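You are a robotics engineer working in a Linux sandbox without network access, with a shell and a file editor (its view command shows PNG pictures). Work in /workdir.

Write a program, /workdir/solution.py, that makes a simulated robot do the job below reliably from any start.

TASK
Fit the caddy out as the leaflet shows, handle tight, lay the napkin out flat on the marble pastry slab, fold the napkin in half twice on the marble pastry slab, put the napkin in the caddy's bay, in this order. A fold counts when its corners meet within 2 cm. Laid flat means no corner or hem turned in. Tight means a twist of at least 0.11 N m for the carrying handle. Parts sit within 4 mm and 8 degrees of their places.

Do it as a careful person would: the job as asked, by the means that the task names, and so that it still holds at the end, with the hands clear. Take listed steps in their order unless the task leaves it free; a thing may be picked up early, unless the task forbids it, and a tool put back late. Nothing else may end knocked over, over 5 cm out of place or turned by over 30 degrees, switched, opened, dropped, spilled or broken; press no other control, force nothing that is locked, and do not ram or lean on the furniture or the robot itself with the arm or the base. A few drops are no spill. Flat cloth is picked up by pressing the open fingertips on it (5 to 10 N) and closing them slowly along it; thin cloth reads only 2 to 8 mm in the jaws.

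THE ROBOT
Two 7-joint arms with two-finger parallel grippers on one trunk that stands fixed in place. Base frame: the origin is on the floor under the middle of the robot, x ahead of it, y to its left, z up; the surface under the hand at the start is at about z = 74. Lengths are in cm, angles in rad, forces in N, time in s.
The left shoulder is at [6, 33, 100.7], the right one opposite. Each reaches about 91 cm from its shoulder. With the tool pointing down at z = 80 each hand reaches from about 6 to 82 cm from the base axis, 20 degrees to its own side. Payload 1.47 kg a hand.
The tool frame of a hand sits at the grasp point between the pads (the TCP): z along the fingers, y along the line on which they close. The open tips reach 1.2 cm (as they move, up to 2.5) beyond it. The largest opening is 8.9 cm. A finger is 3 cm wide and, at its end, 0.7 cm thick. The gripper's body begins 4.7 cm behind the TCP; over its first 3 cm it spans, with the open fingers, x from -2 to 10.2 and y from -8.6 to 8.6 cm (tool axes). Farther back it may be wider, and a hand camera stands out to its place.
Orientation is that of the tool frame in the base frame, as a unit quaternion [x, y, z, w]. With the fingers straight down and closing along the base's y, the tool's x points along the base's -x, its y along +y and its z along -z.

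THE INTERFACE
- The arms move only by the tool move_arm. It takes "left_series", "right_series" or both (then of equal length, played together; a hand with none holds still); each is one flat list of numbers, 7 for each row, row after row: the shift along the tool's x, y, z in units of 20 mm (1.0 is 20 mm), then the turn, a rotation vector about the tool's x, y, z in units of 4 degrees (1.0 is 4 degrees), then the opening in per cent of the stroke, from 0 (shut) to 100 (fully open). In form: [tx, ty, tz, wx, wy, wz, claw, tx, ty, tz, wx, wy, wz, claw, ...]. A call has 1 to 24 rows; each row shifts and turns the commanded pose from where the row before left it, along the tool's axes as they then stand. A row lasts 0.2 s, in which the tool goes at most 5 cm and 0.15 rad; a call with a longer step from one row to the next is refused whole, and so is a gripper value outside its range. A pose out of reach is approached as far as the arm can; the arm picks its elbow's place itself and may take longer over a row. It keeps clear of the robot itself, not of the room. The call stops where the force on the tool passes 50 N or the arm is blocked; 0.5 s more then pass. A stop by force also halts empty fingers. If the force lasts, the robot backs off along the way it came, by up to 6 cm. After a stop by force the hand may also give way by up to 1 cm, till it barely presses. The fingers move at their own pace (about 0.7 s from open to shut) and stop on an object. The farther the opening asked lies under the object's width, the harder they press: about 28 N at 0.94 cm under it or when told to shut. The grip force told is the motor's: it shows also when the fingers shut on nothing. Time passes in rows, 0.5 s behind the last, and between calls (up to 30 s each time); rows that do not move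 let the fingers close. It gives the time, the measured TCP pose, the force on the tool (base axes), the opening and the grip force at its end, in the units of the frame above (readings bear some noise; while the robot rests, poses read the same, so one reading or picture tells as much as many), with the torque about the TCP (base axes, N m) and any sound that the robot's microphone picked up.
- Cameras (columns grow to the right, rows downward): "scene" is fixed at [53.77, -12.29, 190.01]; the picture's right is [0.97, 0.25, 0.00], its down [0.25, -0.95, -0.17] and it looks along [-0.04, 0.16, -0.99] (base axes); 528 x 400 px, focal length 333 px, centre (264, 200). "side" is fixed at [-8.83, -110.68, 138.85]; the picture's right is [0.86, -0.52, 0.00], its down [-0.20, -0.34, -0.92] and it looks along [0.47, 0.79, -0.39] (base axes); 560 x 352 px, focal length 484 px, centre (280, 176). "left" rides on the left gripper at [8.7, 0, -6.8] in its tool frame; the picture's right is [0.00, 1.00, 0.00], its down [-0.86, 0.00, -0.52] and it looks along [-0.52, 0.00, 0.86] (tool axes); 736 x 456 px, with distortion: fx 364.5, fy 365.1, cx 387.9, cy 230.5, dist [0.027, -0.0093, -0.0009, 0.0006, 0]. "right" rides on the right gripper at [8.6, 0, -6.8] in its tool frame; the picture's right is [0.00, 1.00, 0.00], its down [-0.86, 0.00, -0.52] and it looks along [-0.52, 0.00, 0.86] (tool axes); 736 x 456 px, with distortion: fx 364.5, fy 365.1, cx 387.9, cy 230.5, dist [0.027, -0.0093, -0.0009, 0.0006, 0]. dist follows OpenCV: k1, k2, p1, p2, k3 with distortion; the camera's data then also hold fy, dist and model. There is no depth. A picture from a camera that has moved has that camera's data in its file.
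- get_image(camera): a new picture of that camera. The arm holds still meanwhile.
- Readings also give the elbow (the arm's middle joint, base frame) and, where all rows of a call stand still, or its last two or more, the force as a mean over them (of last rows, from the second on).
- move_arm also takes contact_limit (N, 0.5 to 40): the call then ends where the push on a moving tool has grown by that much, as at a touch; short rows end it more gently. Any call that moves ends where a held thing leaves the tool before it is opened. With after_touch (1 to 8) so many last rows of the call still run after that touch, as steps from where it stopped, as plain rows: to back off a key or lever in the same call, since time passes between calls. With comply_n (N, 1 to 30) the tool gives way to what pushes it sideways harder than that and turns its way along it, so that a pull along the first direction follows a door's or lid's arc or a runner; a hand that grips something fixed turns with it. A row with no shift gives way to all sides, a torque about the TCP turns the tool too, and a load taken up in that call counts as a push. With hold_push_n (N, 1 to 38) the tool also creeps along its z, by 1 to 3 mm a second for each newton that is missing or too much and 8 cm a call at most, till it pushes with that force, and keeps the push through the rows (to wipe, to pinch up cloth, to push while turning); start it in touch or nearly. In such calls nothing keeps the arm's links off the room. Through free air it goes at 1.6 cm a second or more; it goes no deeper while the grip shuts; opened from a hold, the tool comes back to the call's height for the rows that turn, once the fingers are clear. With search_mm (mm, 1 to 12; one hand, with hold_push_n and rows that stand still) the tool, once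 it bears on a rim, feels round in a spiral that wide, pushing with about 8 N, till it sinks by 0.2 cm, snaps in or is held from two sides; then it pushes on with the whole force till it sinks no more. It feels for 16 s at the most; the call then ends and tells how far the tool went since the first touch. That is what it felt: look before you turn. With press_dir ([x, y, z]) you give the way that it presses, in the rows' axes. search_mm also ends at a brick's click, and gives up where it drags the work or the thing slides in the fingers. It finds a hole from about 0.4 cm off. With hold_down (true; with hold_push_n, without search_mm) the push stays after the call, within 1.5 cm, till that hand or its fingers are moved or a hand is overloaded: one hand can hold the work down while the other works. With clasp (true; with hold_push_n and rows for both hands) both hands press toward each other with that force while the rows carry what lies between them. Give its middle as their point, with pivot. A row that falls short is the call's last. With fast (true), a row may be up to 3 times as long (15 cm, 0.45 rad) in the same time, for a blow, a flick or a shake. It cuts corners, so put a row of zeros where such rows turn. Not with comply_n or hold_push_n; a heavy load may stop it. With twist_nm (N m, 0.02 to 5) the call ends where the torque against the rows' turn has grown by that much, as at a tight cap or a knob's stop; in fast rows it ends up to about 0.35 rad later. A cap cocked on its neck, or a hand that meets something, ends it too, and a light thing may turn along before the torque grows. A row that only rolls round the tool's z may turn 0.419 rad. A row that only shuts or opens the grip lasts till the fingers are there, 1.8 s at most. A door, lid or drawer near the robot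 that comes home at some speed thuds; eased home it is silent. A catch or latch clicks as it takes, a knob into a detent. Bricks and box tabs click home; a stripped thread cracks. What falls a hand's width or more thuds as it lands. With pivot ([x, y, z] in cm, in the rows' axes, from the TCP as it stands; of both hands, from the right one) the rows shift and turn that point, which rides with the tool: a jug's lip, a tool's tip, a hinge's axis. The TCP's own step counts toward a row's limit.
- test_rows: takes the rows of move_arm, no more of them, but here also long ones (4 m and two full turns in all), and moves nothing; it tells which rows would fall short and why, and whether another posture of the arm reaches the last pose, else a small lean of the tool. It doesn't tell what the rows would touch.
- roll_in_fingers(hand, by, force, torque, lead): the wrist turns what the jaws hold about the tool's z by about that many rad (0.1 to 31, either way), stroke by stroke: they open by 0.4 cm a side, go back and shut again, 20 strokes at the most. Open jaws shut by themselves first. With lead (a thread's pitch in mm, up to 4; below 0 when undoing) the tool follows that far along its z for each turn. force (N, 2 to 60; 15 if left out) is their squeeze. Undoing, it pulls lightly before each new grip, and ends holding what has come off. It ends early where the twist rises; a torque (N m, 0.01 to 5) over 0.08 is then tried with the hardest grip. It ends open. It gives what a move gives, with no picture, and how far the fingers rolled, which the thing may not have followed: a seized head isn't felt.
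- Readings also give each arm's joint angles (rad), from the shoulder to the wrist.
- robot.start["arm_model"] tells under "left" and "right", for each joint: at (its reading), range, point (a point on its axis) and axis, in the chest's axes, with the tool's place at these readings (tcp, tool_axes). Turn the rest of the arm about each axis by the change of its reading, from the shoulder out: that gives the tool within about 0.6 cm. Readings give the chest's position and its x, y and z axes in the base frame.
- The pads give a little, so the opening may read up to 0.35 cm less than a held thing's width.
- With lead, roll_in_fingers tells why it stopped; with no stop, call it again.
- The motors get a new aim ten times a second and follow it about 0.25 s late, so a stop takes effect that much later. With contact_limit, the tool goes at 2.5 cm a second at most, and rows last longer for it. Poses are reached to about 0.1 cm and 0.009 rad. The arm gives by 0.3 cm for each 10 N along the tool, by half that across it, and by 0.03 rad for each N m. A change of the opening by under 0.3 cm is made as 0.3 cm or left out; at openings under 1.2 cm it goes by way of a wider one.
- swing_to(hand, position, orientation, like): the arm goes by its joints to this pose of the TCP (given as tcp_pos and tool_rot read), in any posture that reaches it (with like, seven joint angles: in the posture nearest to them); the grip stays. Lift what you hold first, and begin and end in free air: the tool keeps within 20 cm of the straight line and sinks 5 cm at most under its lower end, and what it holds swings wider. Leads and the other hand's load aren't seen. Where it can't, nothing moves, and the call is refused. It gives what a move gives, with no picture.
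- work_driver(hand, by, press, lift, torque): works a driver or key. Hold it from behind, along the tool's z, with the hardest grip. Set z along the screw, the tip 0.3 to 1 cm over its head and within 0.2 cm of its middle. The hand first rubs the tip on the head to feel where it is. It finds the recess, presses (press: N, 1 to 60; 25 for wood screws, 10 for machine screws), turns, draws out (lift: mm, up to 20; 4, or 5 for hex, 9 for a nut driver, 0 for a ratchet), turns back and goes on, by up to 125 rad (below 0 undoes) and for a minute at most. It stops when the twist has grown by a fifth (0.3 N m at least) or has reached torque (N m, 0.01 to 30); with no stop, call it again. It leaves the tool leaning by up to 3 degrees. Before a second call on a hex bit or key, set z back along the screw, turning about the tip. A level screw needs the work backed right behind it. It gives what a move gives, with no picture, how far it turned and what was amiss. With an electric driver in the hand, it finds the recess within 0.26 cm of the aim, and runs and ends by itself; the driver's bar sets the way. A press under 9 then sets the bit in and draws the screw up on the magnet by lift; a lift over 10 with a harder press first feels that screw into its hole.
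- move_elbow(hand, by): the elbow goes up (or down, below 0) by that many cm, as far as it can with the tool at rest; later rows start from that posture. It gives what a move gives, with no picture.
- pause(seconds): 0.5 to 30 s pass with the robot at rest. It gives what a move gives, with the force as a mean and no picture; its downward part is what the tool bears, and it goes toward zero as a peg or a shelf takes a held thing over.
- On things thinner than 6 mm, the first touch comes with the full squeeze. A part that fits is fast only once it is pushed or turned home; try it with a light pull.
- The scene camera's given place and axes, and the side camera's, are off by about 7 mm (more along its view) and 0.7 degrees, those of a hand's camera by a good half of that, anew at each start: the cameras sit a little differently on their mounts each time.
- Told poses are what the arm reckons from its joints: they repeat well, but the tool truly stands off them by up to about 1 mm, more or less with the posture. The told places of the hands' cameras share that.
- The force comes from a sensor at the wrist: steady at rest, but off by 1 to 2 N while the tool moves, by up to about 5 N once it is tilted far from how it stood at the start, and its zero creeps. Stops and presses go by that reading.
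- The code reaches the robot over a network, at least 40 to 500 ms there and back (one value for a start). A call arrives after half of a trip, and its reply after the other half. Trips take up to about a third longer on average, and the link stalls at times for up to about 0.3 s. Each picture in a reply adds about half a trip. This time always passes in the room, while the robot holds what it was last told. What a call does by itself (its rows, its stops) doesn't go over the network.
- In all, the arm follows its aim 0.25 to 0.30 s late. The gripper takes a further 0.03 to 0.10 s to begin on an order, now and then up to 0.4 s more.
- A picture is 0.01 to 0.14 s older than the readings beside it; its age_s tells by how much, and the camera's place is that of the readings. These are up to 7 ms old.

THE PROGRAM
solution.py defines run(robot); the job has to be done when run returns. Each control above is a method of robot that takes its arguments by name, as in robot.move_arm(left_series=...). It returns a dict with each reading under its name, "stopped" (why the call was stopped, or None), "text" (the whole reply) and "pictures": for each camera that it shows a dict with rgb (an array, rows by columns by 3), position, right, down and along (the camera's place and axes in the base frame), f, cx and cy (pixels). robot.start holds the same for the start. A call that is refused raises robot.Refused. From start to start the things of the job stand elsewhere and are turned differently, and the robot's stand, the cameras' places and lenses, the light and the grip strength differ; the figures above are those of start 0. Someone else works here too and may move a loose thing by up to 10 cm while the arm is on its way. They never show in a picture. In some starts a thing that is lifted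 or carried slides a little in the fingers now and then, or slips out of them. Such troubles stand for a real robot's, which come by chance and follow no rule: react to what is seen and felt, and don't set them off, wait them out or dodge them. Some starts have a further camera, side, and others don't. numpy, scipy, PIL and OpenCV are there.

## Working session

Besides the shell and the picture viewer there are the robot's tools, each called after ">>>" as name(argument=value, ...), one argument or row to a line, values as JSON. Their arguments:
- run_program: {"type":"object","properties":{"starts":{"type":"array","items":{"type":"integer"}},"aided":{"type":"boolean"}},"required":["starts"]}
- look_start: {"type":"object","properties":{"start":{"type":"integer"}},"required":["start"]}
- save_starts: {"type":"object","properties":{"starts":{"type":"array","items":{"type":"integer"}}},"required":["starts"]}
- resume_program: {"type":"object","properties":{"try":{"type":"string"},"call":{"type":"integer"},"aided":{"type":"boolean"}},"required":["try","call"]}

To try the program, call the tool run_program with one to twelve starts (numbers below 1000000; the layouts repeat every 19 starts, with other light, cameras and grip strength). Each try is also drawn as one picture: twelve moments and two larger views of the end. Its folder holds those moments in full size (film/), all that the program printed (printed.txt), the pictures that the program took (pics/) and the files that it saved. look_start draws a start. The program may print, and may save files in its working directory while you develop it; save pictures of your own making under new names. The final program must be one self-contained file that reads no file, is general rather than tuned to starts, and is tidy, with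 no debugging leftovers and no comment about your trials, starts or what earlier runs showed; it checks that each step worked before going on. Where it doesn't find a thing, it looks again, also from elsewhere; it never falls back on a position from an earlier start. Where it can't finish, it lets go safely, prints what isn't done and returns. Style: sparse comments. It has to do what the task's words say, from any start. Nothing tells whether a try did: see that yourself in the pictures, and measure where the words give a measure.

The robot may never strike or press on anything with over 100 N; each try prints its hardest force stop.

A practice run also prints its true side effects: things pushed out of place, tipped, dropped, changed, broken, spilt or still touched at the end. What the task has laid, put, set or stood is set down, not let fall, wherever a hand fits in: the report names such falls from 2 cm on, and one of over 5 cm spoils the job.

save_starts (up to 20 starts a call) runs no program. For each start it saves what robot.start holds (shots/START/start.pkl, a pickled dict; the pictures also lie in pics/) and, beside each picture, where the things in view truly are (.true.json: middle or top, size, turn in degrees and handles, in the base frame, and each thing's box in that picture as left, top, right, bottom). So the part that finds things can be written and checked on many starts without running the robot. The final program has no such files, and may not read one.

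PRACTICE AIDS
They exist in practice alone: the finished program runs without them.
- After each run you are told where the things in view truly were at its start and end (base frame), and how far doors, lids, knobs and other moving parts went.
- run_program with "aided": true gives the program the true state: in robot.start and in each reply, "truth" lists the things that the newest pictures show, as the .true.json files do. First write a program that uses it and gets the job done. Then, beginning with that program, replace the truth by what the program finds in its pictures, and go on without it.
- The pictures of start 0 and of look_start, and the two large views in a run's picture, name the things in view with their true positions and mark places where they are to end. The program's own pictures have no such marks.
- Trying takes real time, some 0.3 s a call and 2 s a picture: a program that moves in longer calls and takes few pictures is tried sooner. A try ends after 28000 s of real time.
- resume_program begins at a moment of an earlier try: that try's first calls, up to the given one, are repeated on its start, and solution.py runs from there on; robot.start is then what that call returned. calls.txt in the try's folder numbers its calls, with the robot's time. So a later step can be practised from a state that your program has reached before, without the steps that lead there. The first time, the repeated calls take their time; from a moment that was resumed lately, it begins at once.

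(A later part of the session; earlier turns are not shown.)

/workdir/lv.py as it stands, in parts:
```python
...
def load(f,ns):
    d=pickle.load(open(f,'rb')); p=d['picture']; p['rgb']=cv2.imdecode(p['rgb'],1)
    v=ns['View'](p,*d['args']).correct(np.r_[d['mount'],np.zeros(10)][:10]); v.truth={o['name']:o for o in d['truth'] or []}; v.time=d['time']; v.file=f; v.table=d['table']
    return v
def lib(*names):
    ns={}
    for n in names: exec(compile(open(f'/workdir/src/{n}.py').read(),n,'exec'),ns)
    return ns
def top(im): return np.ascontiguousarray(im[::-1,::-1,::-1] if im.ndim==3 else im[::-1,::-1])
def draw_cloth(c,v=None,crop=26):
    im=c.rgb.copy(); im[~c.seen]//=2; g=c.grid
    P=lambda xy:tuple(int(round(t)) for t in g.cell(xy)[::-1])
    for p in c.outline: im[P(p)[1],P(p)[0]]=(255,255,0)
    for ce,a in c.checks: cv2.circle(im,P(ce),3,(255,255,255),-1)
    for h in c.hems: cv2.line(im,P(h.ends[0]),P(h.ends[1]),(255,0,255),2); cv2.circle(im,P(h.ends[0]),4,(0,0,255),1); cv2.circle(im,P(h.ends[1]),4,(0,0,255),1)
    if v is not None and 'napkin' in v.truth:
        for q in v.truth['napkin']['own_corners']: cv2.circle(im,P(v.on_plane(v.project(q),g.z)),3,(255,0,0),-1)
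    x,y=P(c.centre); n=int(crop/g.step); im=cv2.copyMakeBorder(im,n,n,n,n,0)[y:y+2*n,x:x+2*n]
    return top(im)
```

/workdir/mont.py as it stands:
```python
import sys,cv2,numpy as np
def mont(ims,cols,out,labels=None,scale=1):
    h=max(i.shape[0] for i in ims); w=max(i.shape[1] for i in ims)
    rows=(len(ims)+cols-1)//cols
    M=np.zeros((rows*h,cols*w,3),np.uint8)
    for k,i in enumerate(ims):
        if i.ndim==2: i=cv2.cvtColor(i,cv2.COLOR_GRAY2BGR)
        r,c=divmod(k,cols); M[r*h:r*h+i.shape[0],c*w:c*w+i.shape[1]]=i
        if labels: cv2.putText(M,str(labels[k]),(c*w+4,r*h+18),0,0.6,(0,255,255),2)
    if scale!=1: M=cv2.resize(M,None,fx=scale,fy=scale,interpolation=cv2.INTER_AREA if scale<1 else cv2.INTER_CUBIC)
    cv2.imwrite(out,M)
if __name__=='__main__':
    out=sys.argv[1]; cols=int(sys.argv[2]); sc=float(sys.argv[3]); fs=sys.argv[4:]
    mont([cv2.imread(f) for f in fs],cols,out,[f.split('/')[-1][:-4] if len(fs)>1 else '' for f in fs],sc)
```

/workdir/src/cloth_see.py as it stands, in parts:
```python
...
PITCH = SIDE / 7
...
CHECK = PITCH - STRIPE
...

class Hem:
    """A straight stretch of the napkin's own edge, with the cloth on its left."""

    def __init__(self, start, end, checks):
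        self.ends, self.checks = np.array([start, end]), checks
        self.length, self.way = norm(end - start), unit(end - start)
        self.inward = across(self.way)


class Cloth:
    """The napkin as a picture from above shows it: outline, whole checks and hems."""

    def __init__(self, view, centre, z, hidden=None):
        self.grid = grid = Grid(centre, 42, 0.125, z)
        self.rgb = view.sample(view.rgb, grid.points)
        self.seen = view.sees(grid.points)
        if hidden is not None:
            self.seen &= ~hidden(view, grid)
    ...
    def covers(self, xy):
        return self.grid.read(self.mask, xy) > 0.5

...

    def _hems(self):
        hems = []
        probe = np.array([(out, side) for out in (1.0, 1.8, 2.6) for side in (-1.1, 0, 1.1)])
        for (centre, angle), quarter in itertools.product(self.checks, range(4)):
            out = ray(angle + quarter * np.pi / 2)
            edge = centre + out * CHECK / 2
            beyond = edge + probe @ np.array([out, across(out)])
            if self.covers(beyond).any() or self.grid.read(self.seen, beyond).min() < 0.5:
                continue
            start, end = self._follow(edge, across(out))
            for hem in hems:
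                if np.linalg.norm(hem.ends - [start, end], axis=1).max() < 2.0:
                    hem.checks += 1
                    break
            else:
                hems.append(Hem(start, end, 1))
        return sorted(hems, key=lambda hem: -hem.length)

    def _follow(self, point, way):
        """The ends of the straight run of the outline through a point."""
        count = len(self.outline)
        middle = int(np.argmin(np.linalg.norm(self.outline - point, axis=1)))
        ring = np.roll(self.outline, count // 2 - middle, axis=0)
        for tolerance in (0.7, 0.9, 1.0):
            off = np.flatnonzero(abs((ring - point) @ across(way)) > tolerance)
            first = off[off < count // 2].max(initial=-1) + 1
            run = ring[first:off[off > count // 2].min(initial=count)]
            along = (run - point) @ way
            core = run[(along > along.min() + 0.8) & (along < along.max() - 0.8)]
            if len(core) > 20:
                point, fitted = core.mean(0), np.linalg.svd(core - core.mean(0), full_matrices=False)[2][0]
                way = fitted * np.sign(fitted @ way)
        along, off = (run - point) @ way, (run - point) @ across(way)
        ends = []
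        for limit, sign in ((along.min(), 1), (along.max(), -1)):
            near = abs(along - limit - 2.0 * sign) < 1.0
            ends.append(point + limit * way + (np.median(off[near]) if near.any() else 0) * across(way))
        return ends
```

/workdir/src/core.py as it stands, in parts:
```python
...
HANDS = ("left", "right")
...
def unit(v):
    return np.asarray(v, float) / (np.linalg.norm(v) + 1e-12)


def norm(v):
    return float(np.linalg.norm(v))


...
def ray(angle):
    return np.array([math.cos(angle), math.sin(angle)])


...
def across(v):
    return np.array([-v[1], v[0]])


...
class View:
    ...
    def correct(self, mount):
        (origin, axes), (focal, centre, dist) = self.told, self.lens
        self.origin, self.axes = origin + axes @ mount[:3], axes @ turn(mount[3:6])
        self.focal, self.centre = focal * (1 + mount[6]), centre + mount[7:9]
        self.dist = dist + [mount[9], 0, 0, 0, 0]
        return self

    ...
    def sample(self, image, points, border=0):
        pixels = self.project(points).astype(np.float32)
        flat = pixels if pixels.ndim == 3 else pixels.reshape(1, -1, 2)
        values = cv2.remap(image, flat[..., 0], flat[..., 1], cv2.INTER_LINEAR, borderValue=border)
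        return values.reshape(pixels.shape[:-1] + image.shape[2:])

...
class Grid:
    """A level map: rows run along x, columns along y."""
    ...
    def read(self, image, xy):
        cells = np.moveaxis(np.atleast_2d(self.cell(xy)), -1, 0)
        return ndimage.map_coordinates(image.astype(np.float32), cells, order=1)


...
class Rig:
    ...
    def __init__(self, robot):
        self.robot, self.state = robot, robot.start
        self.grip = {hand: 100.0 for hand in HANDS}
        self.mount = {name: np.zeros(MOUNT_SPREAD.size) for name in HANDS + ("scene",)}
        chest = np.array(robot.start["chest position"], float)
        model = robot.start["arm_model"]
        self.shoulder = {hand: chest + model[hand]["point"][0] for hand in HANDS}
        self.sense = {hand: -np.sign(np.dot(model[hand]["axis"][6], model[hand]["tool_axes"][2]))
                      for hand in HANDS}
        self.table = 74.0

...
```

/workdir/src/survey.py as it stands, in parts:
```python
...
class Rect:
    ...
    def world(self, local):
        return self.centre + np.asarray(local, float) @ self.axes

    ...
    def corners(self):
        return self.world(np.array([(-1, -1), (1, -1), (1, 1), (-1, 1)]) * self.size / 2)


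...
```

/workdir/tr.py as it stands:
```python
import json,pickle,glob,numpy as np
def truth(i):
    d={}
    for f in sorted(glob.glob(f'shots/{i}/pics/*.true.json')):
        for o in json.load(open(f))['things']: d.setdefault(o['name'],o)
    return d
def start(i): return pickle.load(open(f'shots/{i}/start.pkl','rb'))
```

```bash
cd /workdir && cat > cal4.py <<'E'
from lv import *
ns=lib('core','cloth_see','survey'); globals().update(ns)
np.set_printoptions(precision=2,suppress=True,linewidth=200)
cal=pickle.load(open('cal005.pkl','rb'))
ims=[]
for s in [0,1,3,4,5,6,7,9,12,14,17,18]:
    fs=sorted(glob.glob(f'runs/005_start{s}/view_*'))
    v=load(fs[11],ns); m,z=cal[s]; v.correct(np.r_[m['left'],np.zeros(10)][:10])
    T=v.truth['table caddy']; C=Rect(T['centre'],np.radians(T['yaw']),(26,28.4))
    g=Grid((11,0),(4.5,15),0.04,76.8); P=np.insert(C.world(g.xy[...,::-1]),2,z+2.8,axis=-1); ims.append(v.sample(v.rgb,P)[::-1,:,::-1])
    print(s,z,len(fs),T['yaw'],T['centre'])
mont(ims,2,'v/a.png',labels=[0,1,3,4,5,6,7,9,12,14,17,18])
print(v.truth['table caddy'])
for k,o in v.truth.items(): print(k,{a:b for a,b in o.items() if a not in('name',)})
E
python3 cal4.py
```

```text
0 73.5166928126218 15 -173.0 [49.7, 17.4, 75.9]
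1 73.66294953326504 15 100.0 [45.3, 9.7, 75.9]
3 73.69527357594046 15 -173.0 [44.6, 7.5, 75.9]
4 73.91198196391326 15 1.0 [51.3, 6.5, 75.9]
5 73.80144495066148 15 -91.0 [55.6, 19.9, 75.9]
6 73.9359991735187 15 -86.0 [39.5, 20.5, 75.9]
7 73.67940712006522 15 -84.0 [47.2, 14.4, 75.9]
9 74.13178089102914 15 0.0 [35.1, 9.3, 75.9]
12 73.78439644800581 15 -80.0 [40.6, 22.9, 75.9]
14 73.88847706406905 15 13.0 [38.6, 19.2, 75.9]
17 74.29257660192513 15 -87.0 [39.2, 23.1, 75.9]
18 73.72455299363742 15 -90.0 [48.5, 18.0, 75.9]
{'name': 'table caddy', 'centre': [48.5, 18.0, 75.9], 'size': [26.0, 28.4, 1.8], 'yaw': -90.0, 'tilt': 0, 'foot_top_z': [75.0, 76.8]}
table caddy {'centre': [48.5, 18.0, 75.9], 'size': [26.0, 28.4, 1.8], 'yaw': -90.0, 'tilt': 0, 'foot_top_z': [75.0, 76.8]}
salt shaker {'centre': [41.3, 44.9, 78.3], 'size': [3.4, 3.4, 6.6], 'yaw': 54.0, 'tilt': 0, 'foot_top_z': [75.0, 81.6]}
pepper shaker {'centre': [34.3, 43.6, 78.3], 'size': [3.4, 3.4, 6.6], 'yaw': -177.0, 'tilt': 0, 'foot_top_z': [75.0, 81.6]}
toothpick holder {'centre': [45.9, 34.3, 78.1], 'size': [2.8, 2.8, 6.2], 'yaw': -95.0, 'tilt': 0, 'foot_top_z': [75.0, 81.2]}
mustard pot {'centre': [64.5, 35.9, 76.8], 'size': [4.4, 4.4, 4.2], 'yaw': 47.0, 'tilt': 29, 'foot_top_z': [73.5, 80.2]}
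mustard pot lid {'centre': [53.0, 36.5, 76.3], 'size': [4.4, 4.4, 2.7], 'yaw': -90.0, 'tilt': 0, 'foot_top_z': [75.0, 77.7]}
carrying handle {'centre': [59.0, 42.7, 81.1], 'size': [2.6, 2.6, 10.6], 'yaw': -90.0, 'tilt': 0, 'foot_top_z': [75.8, 86.4]}
napkin {'centre': [64.2, -25.9, 75.9], 'corners': [[55.4, -26.6, 77.1], [60.3, -36.8, 74.1], [78.8, -27.0, 74.1], [66.8, -11.9, 74.3]], 'top_z': 80.4, 'own_corners': [[65.8, -33.7, 74.1], [56.8, -27.8, 74.1], [69.7, -15.8, 74.1], [78.8, -27.0, 74.1]], 'lies_open': 0.29}
marble pastry slab {'top': [54.5, -19.5, 74.0], 'size': [45.0, 47.0], 'yaw': 90.0}
caddy's bay {'top': [45.6, 18.0, 75.6], 'size': [24.4, 21.0], 'yaw': -90.0}
small maple board {'centre': [48.5, 25.5, 74.5], 'size': [42.0, 30.0, 1.0], 'yaw': -90.0, 'tilt': 0, 'foot_top_z': [74.0, 75.0]}
handle block {'centre': [59.0, 42.7, 75.8], 'size': [4.4, 4.4, 1.6], 'yaw': -90.0, 'tilt': 0, 'foot_top_z': [75.0, 76.6]}
caddy leaflet {'centre': [84.9, 26.5, 87.3], 'size': [42.0, 19.3, 26.5], 'yaw': -105.0, 'tilt': 0, 'foot_top_z': [74.0, 100.5]}
```

View /workdir/v/a.png

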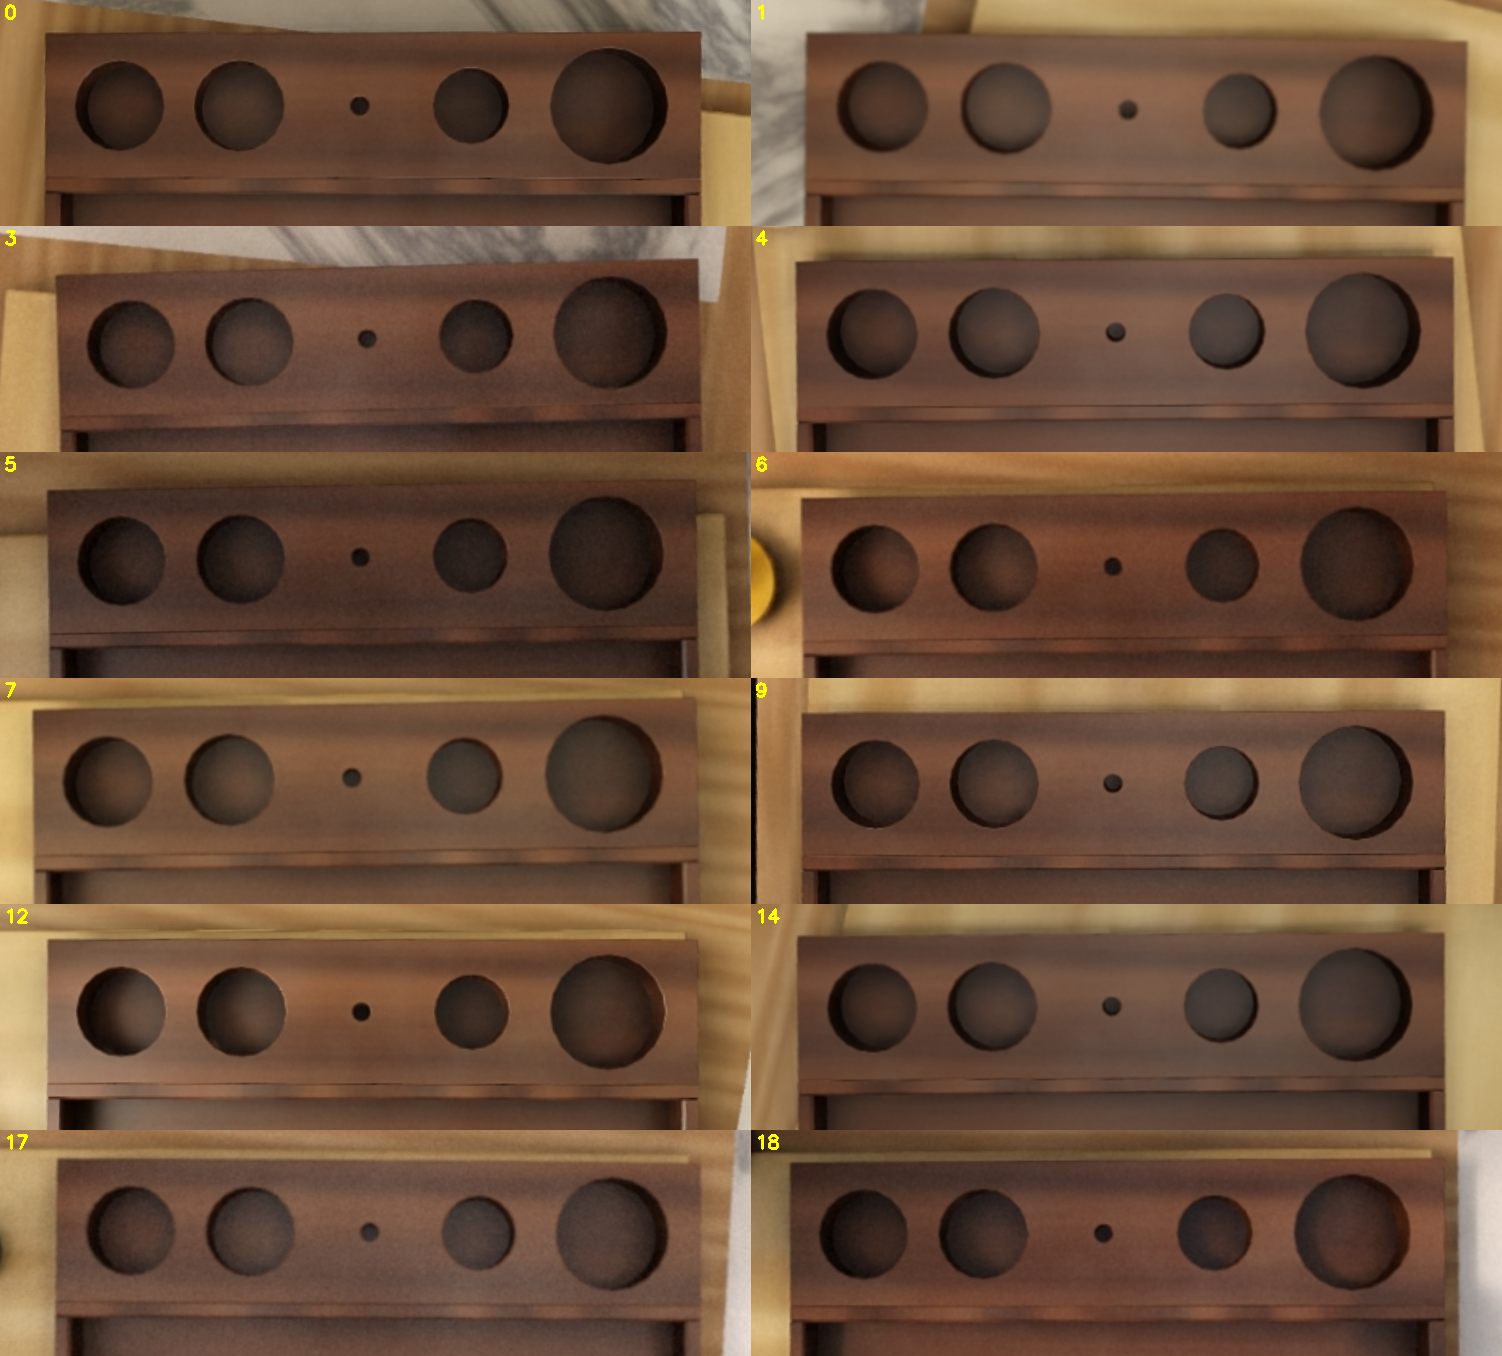

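```bash
cd /workdir
cat > lay.py <<'E'
from lv import *
from tr import *
ns=lib('core','cloth_see','survey'); globals().update(ns)
ims=[]
for i in range(19):
    t=truth(i); st=start(i); im=np.full((330,390,3),255,np.uint8)
    P=lambda xy:(int(210-3*xy[1]),int(325-3*xy[0]))
    for n,o in t.items():
        c=o.get('centre',o.get('top'))
        if n=='napkin': cv2.polylines(im,[np.array([P(q) for q in o['corners']])],True,(0,160,0),2); continue
        r=Rect(c,np.radians(o['yaw']),o['size'][:2]); cv2.polylines(im,[np.array([P(q) for q in r.corners()])],True,(0,0,255) if 'leaflet' in n else (0,0,0),1)
    ch=np.array(st['chest position'])
    for h in HANDS:
        s=ch+st['arm_model'][h]['point'][0]; cv2.circle(im,P(s),4,(255,0,0),-1); cv2.circle(im,P(s),216,(255,180,180),1)
    cv2.putText(im,str(i),(5,20),0,0.7,(0,0,0),2); ims.append(im)
    print(i,t['marble pastry slab']['top'][:2],t['caddy leaflet']['centre'][:2],t['caddy leaflet']['yaw'],t['table caddy']['centre'][:2],t['table caddy']['yaw'],ch)
mont(ims,5,'v/a.png')
print(np.array(st['arm_model']['left']['range']))
E
python3 lay.py
```

```text
Traceback (most recent call last):
  File "/workdir/lay.py", line 16, in <module>
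    print(i,t['marble pastry slab']['top'][:2],t['caddy leaflet']['centre'][:2],t['caddy leaflet']['yaw'],t['table caddy']['centre'][:2],t['table caddy']['yaw'],ch)
                                               ~^^^^^^^^^^^^^^^^^
KeyError: 'caddy leaflet'
```

View /workdir/v/a.png

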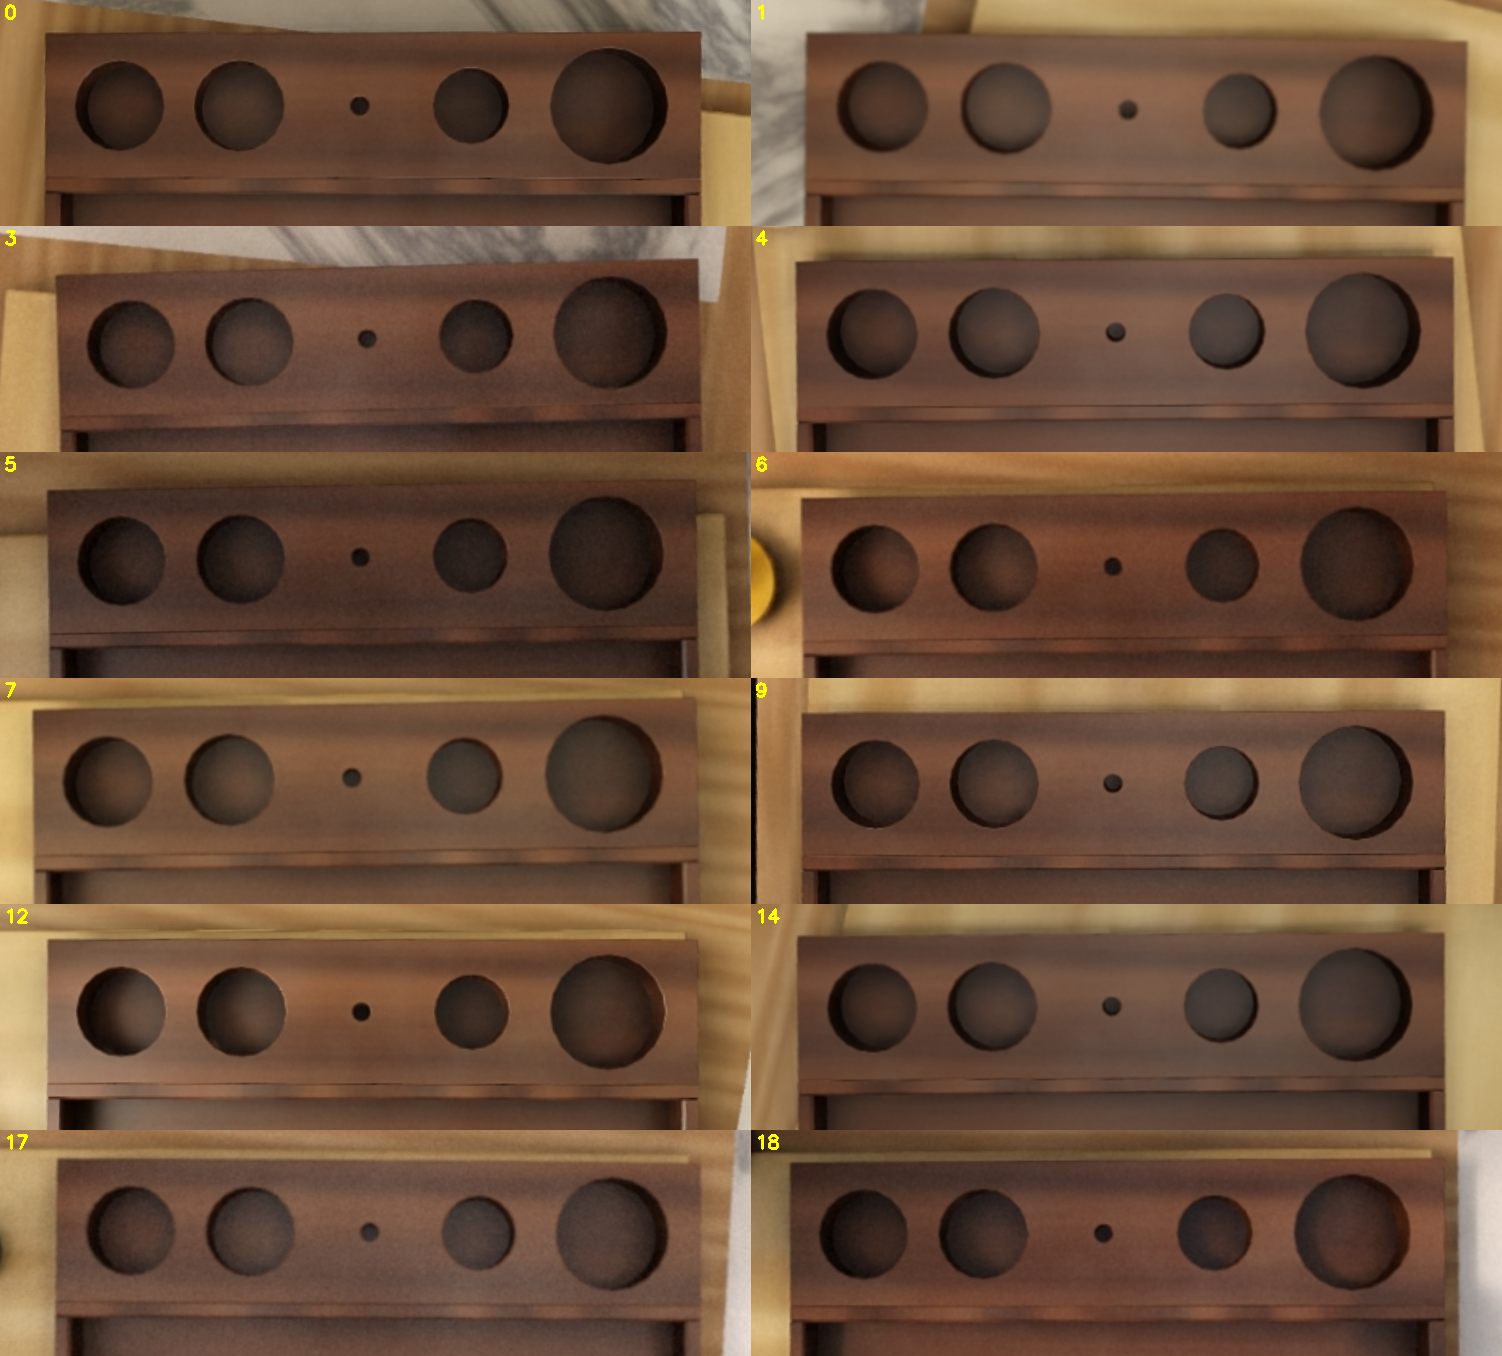

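View /workdir/start0/pics/000_side.png

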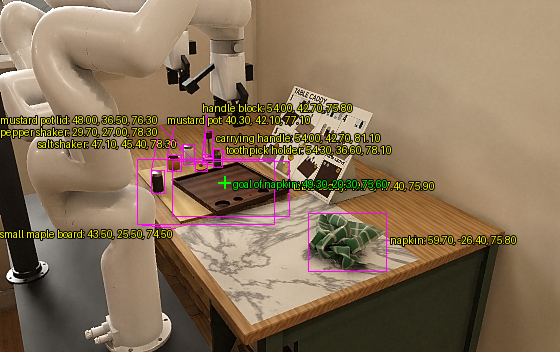

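```bash
cd /workdir && sed -i "s/t\['caddy leaflet'\]\['centre'\]\[:2\],t\['caddy leaflet'\]\['yaw'\]/[(t[k]['centre'][:2],t[k]['yaw']) for k in t if 'leaflet' in k]/" lay.py && python3 lay.py && python3 -c "
import cv2;im=cv2.imread('/workdir/v/a.png');cv2.imwrite('/workdir/v/a.png',cv2.resize(im,None,fx=0.8,fy=0.8,interpolation=cv2.INTER_AREA))"
```

```text
0 [49.5, -19.5] [] [49.7, 17.4] -173.0 [1.000e-02 0.000e+00 1.007e+02]
1 [49.5, -24.5] [([78.8, 20.1], -83.0)] [45.3, 9.7] 100.0 [-2.000e-02  2.000e-02  1.007e+02]
2 [44.5, -19.5] [([73.3, 16.3], -105.0)] [38.6, 17.5] -87.0 [-0.0000e+00 -2.0000e-02  1.0071e+02]
3 [54.5, -29.5] [] [44.6, 7.5] -173.0 [-1.000e-02 -0.000e+00  1.007e+02]
4 [54.5, -29.5] [] [51.3, 6.5] 1.0 [ 1.000e-02 -0.000e+00  1.007e+02]
5 [59.5, -19.5] [] [55.6, 19.9] -91.0 [ -0.     0.   100.71]
6 [44.5, -19.5] [([70.1, 19.2], -93.0)] [39.5, 20.5] -86.0 [-1.0000e-02 -0.0000e+00  1.0071e+02]
7 [49.5, -24.5] [([78.4, 22.2], -91.0)] [47.2, 14.4] -84.0 [-1.0000e-02  0.0000e+00  1.0071e+02]
8 [54.5, -24.5] [([78.2, 26.8], -84.0)] [48.4, 14.5] -90.0 [ 1.0000e-02 -0.0000e+00  1.0069e+02]
9 [44.5, -24.5] [([69.4, 9.3], -88.0)] [35.1, 9.3] 0.0 [1.0000e-02 1.0000e-02 1.0068e+02]
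10 [49.5, -29.5] [] [44.9, 5.1] 20.0 [3.000e-02 1.000e-02 1.007e+02]
11 [54.5, -29.5] [] [48.3, 10.1] -94.0 [1.0000e-02 0.0000e+00 1.0068e+02]
12 [44.5, -14.5] [([74.6, 29.6], -76.0)] [40.6, 22.9] -80.0 [1.000e-02 0.000e+00 1.007e+02]
13 [44.5, -19.5] [] [38.2, 18.2] -92.0 [-1.000e-02 -0.000e+00  1.007e+02]
14 [44.5, -14.5] [([67.1, 25.3], -92.0)] [38.6, 19.2] 13.0 [ 1.0000e-02 -1.0000e-02  1.0071e+02]
15 [59.5, -24.5] [([83.3, 23.7], -96.0)] [53.6, 9.5] 94.0 [-0.000e+00 -1.000e-02  1.007e+02]
16 [44.5, -29.5] [([72.5, 6.1], -94.0)] [40.4, 9.4] -81.0 [-1.0000e-02  1.0000e-02  1.0071e+02]
17 [44.5, -14.5] [] [39.2, 23.1] -87.0 [ 0.000e+00 -2.000e-02  1.007e+02]
18 [54.5, -19.5] [] [48.5, 18.0] -90.0 [ -0.   -0.  100.7]
[[-3.05433  3.05433]
 [-2.02458  2.05949]
 [-3.05433  3.05433]
 [-0.05236  3.15905]
 [-3.05433  3.05433]
 [-1.65806  3.10669]
 [-3.05433  3.05433]]
```

View /workdir/v/a.png

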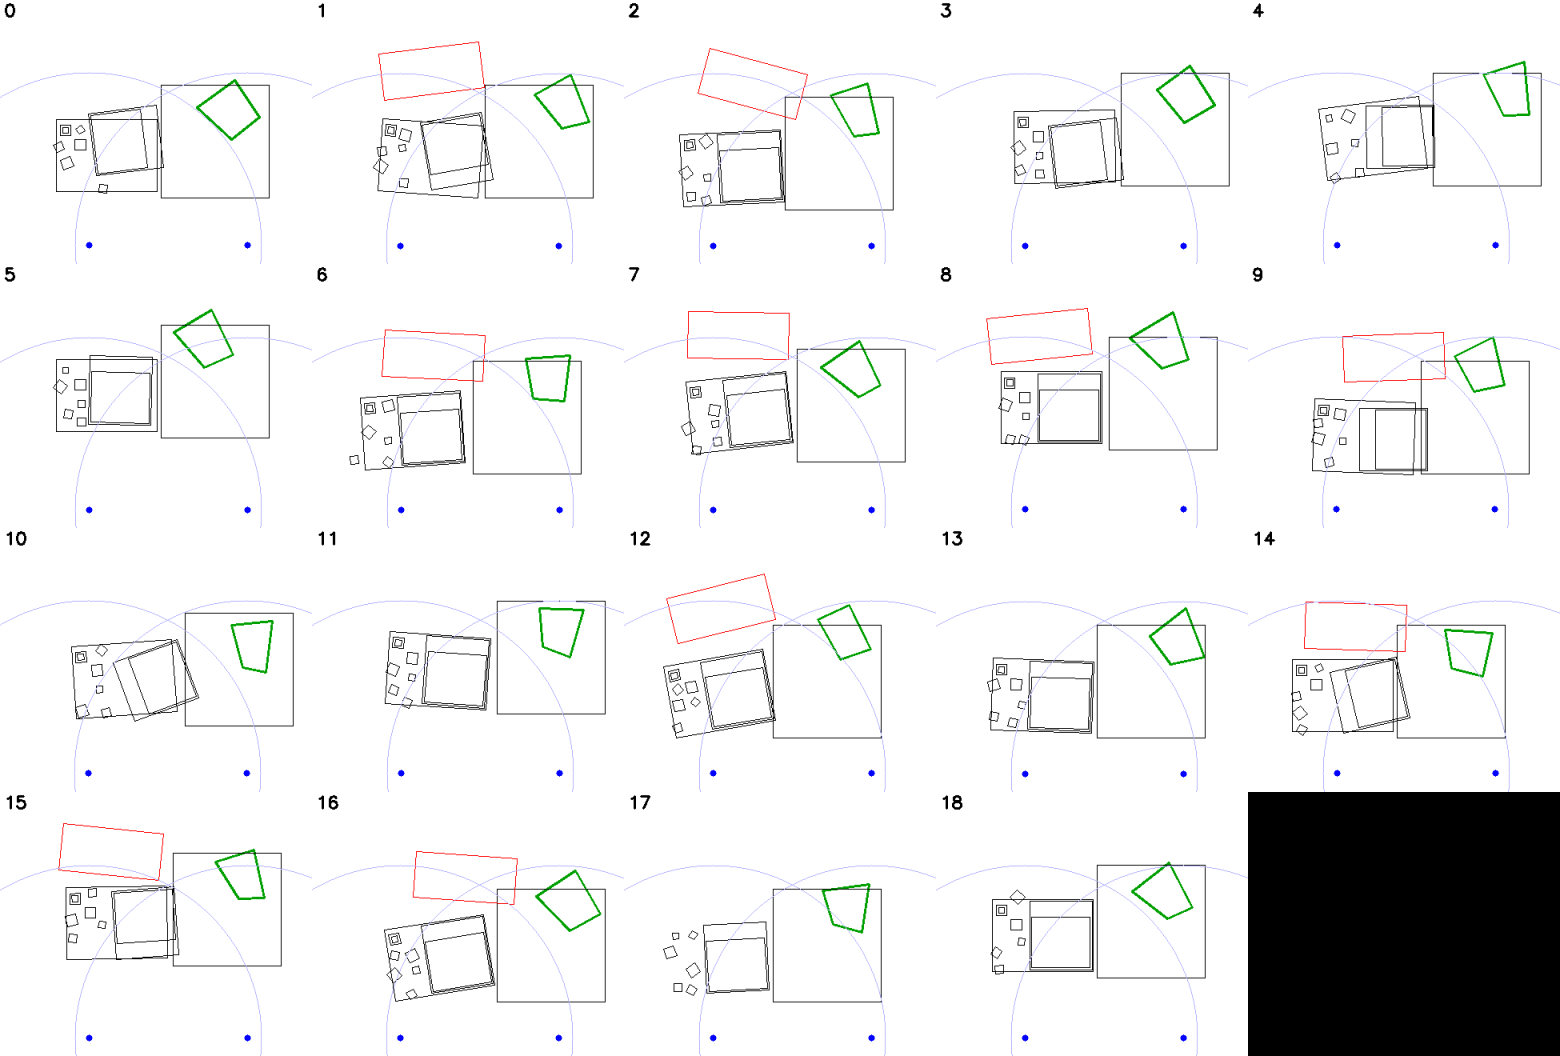

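```bash
cd /workdir && python3 - <<'E'
from tr import *
np.set_printoptions(precision=3,suppress=True,linewidth=200)
st=start(0); m=st['arm_model']['left']
for k,v in m.items(): print(k,np.array(v))
from lv import *
ns=lib('core')
for s in [0,1,3,4,5,6,7,9,12,14,17,18]:
    for f in sorted(glob.glob(f'runs/005_start{s}/view_*'))[7:12]:
        t=load(f,ns).truth
        if 'caddy leaflet' in t: print(s,t['marble pastry slab']['top'] if 'marble pastry slab' in t else '',t['caddy leaflet']['centre'],t['caddy leaflet']['yaw']); break
E
```

```text
at [ 1.253 -0.718 -0.695  2.145 -0.438  1.588 -2.458]
range [[-3.054  3.054]
 [-2.025  2.059]
 [-3.054  3.054]
 [-0.052  3.159]
 [-3.054  3.054]
 [-1.658  3.107]
 [-3.054  3.054]]
point [[ 6.   33.    0.  ]
 [ 6.   33.    0.  ]
 [-0.02 51.32 22.06]
 [ 4.12 49.48 24.71]
 [32.62 30.41 32.27]
 [32.62 30.41 32.27]
 [38.51 25.63 22.56]]
axis [[ 0.     0.    -1.   ]
 [ 0.95   0.312  0.   ]
 [ 0.205 -0.625 -0.753]
 [ 0.579  0.698 -0.421]
 [-0.774  0.633 -0.015]
 [ 0.633  0.774  0.003]
 [-0.001 -0.003  1.   ]]
slides [False False False False False False False]
tcp [38.52 25.68  7.58]
tool_axes [[-1.     0.001 -0.001]
 [ 0.001  1.     0.003]
 [ 0.001  0.003 -1.   ]]
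0 [49.5, -19.5, 74.0] [80.1, 14.1, 87.3] -89.0
1 [49.5, -24.5, 74.0] [78.8, 20.1, 87.3] -83.0
3 [54.5, -29.5, 74.0] [83.5, 3.3, 87.3] -93.0
4 [54.5, -29.5, 74.0] [80.9, 13.2, 87.3] -88.0
5 [59.5, -19.5, 74.0] [89.8, 21.5, 87.3] -83.0
6 [44.5, -19.5, 74.0] [70.1, 19.2, 87.3] -93.0
7 [49.5, -24.5, 74.0] [78.4, 22.2, 87.3] -91.0
9 [44.5, -24.5, 74.0] [69.4, 9.3, 87.3] -88.0
12 [44.5, -14.5, 74.0] [74.6, 29.6, 87.3] -76.0
14 [44.5, -14.5, 74.0] [67.1, 25.3, 87.3] -92.0
17 [44.5, -14.5, 74.0] [74.1, 31.0, 87.3] -104.0
18 [54.5, -19.5, 74.0] [84.9, 26.5, 87.3] -105.0
```

```bash
cd /workdir && cat > t1.py <<'E'
from lv import *
ns=lib('core','cloth_see'); globals().update(ns)
ims=[];lab=[]
for s in [2,3,4,6,10,12]:
    fs=sorted(glob.glob(f'runs/004_start{s}/view_*'))
    for k in (0,3):
        v=load(fs[k],ns); c=Cloth(v,v.truth['napkin']['centre'],74.3); ims.append(draw_cloth(c,v,24)); lab.append(f'{s}/{k}')
mont(ims,4,'v/a.png',lab)
E
python3 t1.py
```

```text
(no output)
```

View /workdir/v/a.png

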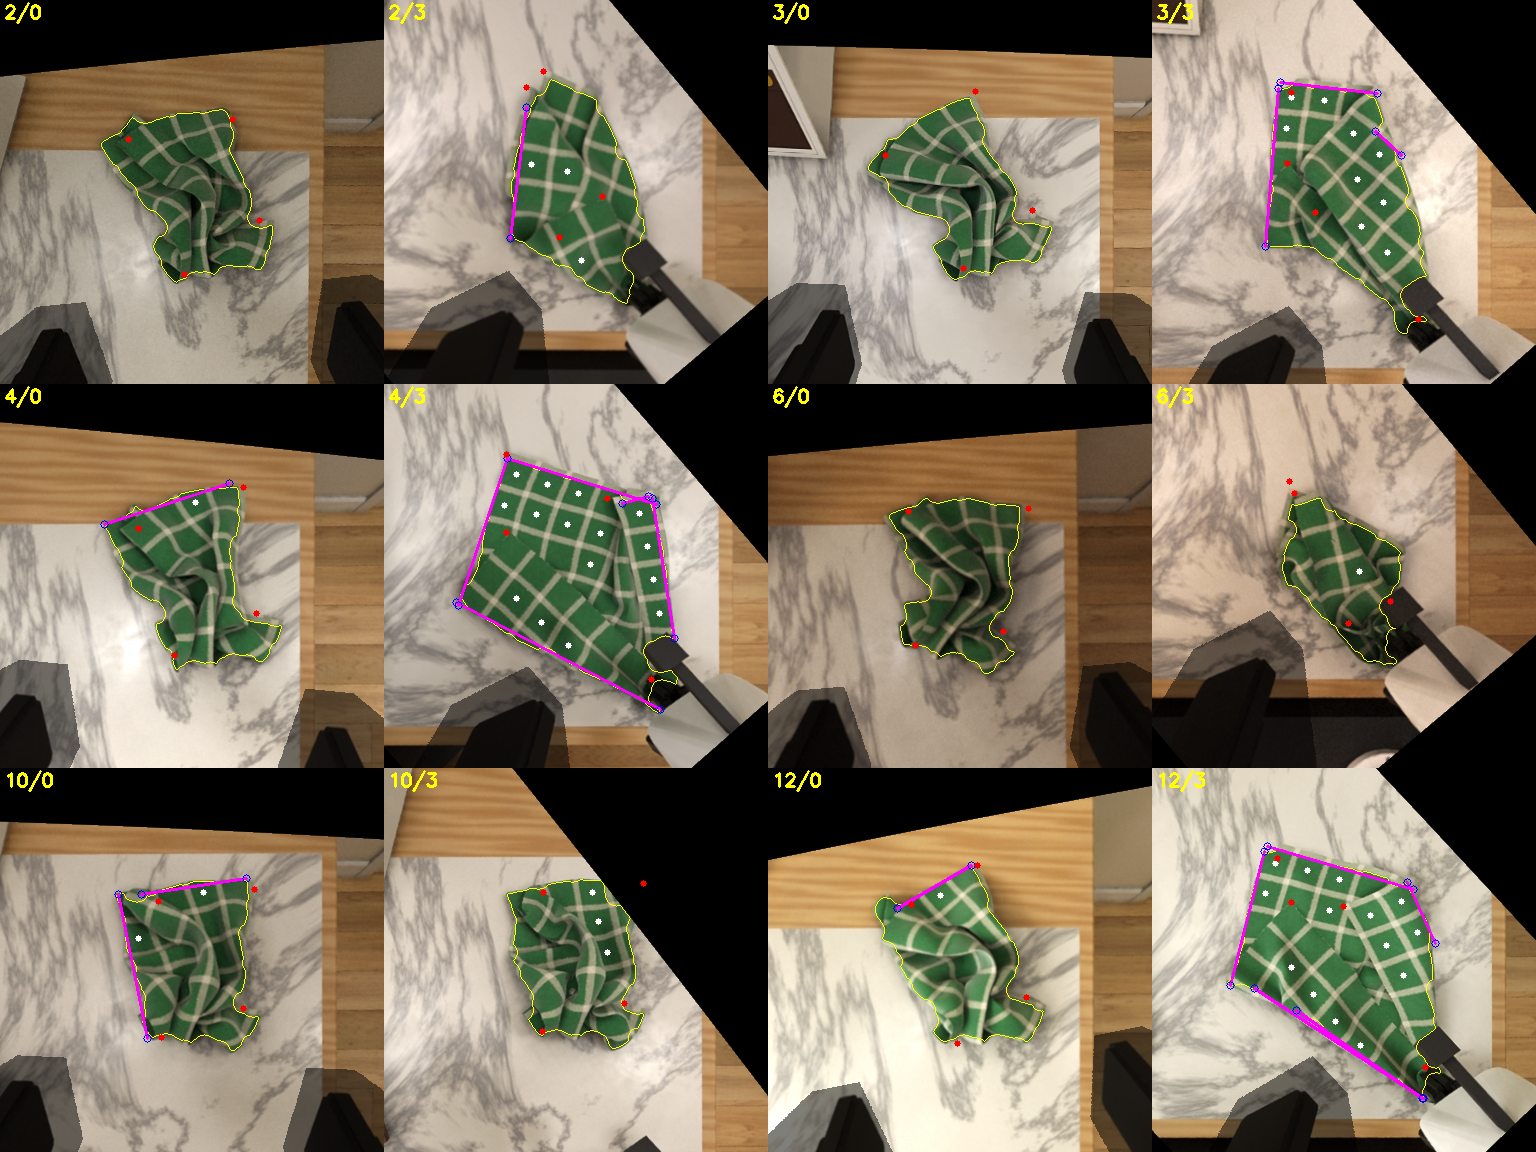

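```bash
cd /workdir && python3 - <<'E'
s=open('src/cloth_see.py').read()
a=s.index('class Hem:'); b=s.index('class Cloth:')
s=s[:a]+'''class Hem:
    """A straight stretch of the napkin's own edge, with the cloth on its left."""

    def __init__(self, start, end):
        self.ends, self.length, self.way = np.array([start, end]), norm(end - start), unit(end - start)
        self.inward = across(self.way)
        self.checks, self.corner = [], [False, False]


'''+s[b:]
a=s.index('    def _hems(self):'); b=s.index('    def _follow(')
s=s[:a]+'''    def _hems(self):
        hems = []
        probe = np.array([(out, side) for out in (1.0, 1.8, 2.6) for side in (-1.1, 0, 1.1)])
        for (centre, angle), quarter in itertools.product(self.checks, range(4)):
            out = ray(angle + quarter * np.pi / 2)
            edge = centre + out * CHECK / 2
            beyond = edge + probe @ np.array([out, across(out)])
            if self.covers(beyond).any() or self.grid.read(self.seen, beyond).min() < 0.5:
                continue
            found = Hem(*self._follow(edge, across(out)))
            if abs(found.way @ out) > 0.11 or abs((edge - found.ends[0]) @ found.inward) > 0.5:
                continue
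            for hem in hems:
                if np.linalg.norm(hem.ends - found.ends, axis=1).max() < 2.5:
                    break
            else:
                hems.append(hem := found)
            hem.checks.append(centre)
        hems = [hem for hem in hems if self._patterned(hem) > min(0.8 * hem.length, 7.5)]
        for hem, end in itertools.product(hems, (0, 1)):
            hem.corner[end] = any(abs(other.way @ hem.way) < 0.2 and norm(other.ends[1 - end] - hem.ends[end]) < 2.2
                                  for other in hems)
        return hems

    def _patterned(self, hem):
        """The length along which the first row of checks lies as it does at a true hem."""
        along, depth = np.meshgrid(np.arange(0.5, hem.length - 0.5, 0.125), np.arange(0.4, PITCH, 0.125))
        green = self.grid.read(self.green, hem.ends[0] + along[..., None] * hem.way + depth[..., None] * hem.inward)
        if green.shape[1] < 28:
            return 0.0
        best = 0.0
        for centre in hem.checks:
            phase = (along - (centre - hem.ends[0]) @ hem.way + PITCH / 2) % PITCH - PITCH / 2
            inside = CHECK / 2 - np.maximum(abs(phase), abs(depth - CHECK / 2))
            pale, dark = inside < -0.12, inside > 0.15
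            shares = [ndimage.uniform_filter1d((part * hit).sum(0), 28)
                      / (ndimage.uniform_filter1d(part.sum(0).astype(float), 28) + 1e-6)
                      for part, hit in ((pale, 1 - green), (dark, green))]
            best = max(best, np.mean((shares[0] > 0.6) & (shares[1] > 0.9)) * hem.length)
        return best

    def tips(self):
        """Jutting points of the outline as (likeness to a true corner, place, way out), best first."""
        steps = np.linalg.norm(np.diff(self.outline, axis=0, append=self.outline[:1]), axis=1)
        run = np.cumsum(steps) - steps

        def outline_at(offset):
            return np.stack([np.interp(run + offset, run, xy, period=steps.sum()) for xy in self.outline.T], -1)

        arms = [(outline_at(5.0 * side) - outline_at(0.5 * side)) @ [1, 1j] for side in (-1, 1)]
        bend = np.angle(-arms[1] / arms[0])
        slope = np.gradient(cv2.GaussianBlur(self.tone, (0, 0), 1.0))
        slope = (slope[0] + 1j * slope[1]) * ndimage.binary_erosion(self.mask, iterations=6)
        weave = slope ** 4 / (abs(slope) ** 2 + 1e-9)
        tips = []
        for i in np.flatnonzero((bend > 0.6) & (bend == ndimage.maximum_filter1d(bend, 41, mode="wrap"))):
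            out = -np.angle(arms[0][i] / abs(arms[0][i]) + arms[1][i] / abs(arms[1][i])) * -1 + np.pi
            near = np.linalg.norm(self.grid.xy - self.outline[i], axis=-1) < 8.0
            grain = weave[near].sum() / (abs(weave[near]).sum() + 1e-9)
            square = np.mean([np.real(grain * np.conj(arm[i] / abs(arm[i])) ** 4) for arm in arms])
            tips.append((square - 0.6 * abs(bend[i] - np.pi / 2), self.outline[i], ray(out)))
        return sorted(tips, key=lambda tip: -tip[0])

'''+s[b:]
s=s.replace("out = -np.angle(arms[0][i] / abs(arms[0][i]) + arms[1][i] / abs(arms[1][i])) * -1 + np.pi","out = np.angle(-sum(arm[i] / abs(arm[i]) for arm in arms))")
open('src/cloth_see.py','w').write(s)
s=open('lv.py').read()
s=s.replace("cv2.circle(im,P(h.ends[0]),4,(0,0,255),1); cv2.circle(im,P(h.ends[1]),4,(0,0,255),1)","cv2.circle(im,P(h.ends[0]),5,(0,0,255),-1 if h.corner[0] else 1); cv2.circle(im,P(h.ends[1]),5,(0,0,255),-1 if h.corner[1] else 1)")
s=s.replace("    return top(im)\n","""    im=top(im)
    if tips:
        for sc,p,o in c.tips()[:3]:
            q=P(p); q=(n-(q[0]-x),n-(q[1]-y)); cv2.putText(im,'%.1f'%sc,q,0,0.5,(255,0,0),2); cv2.circle(im,q,2,(255,0,0),-1)
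    return im
""").replace("def draw_cloth(c,v=None,crop=26):","def draw_cloth(c,v=None,crop=26,tips=True):")
open('lv.py','w').write(s)
E
python3 t1.py
```

```text
(no output)
```

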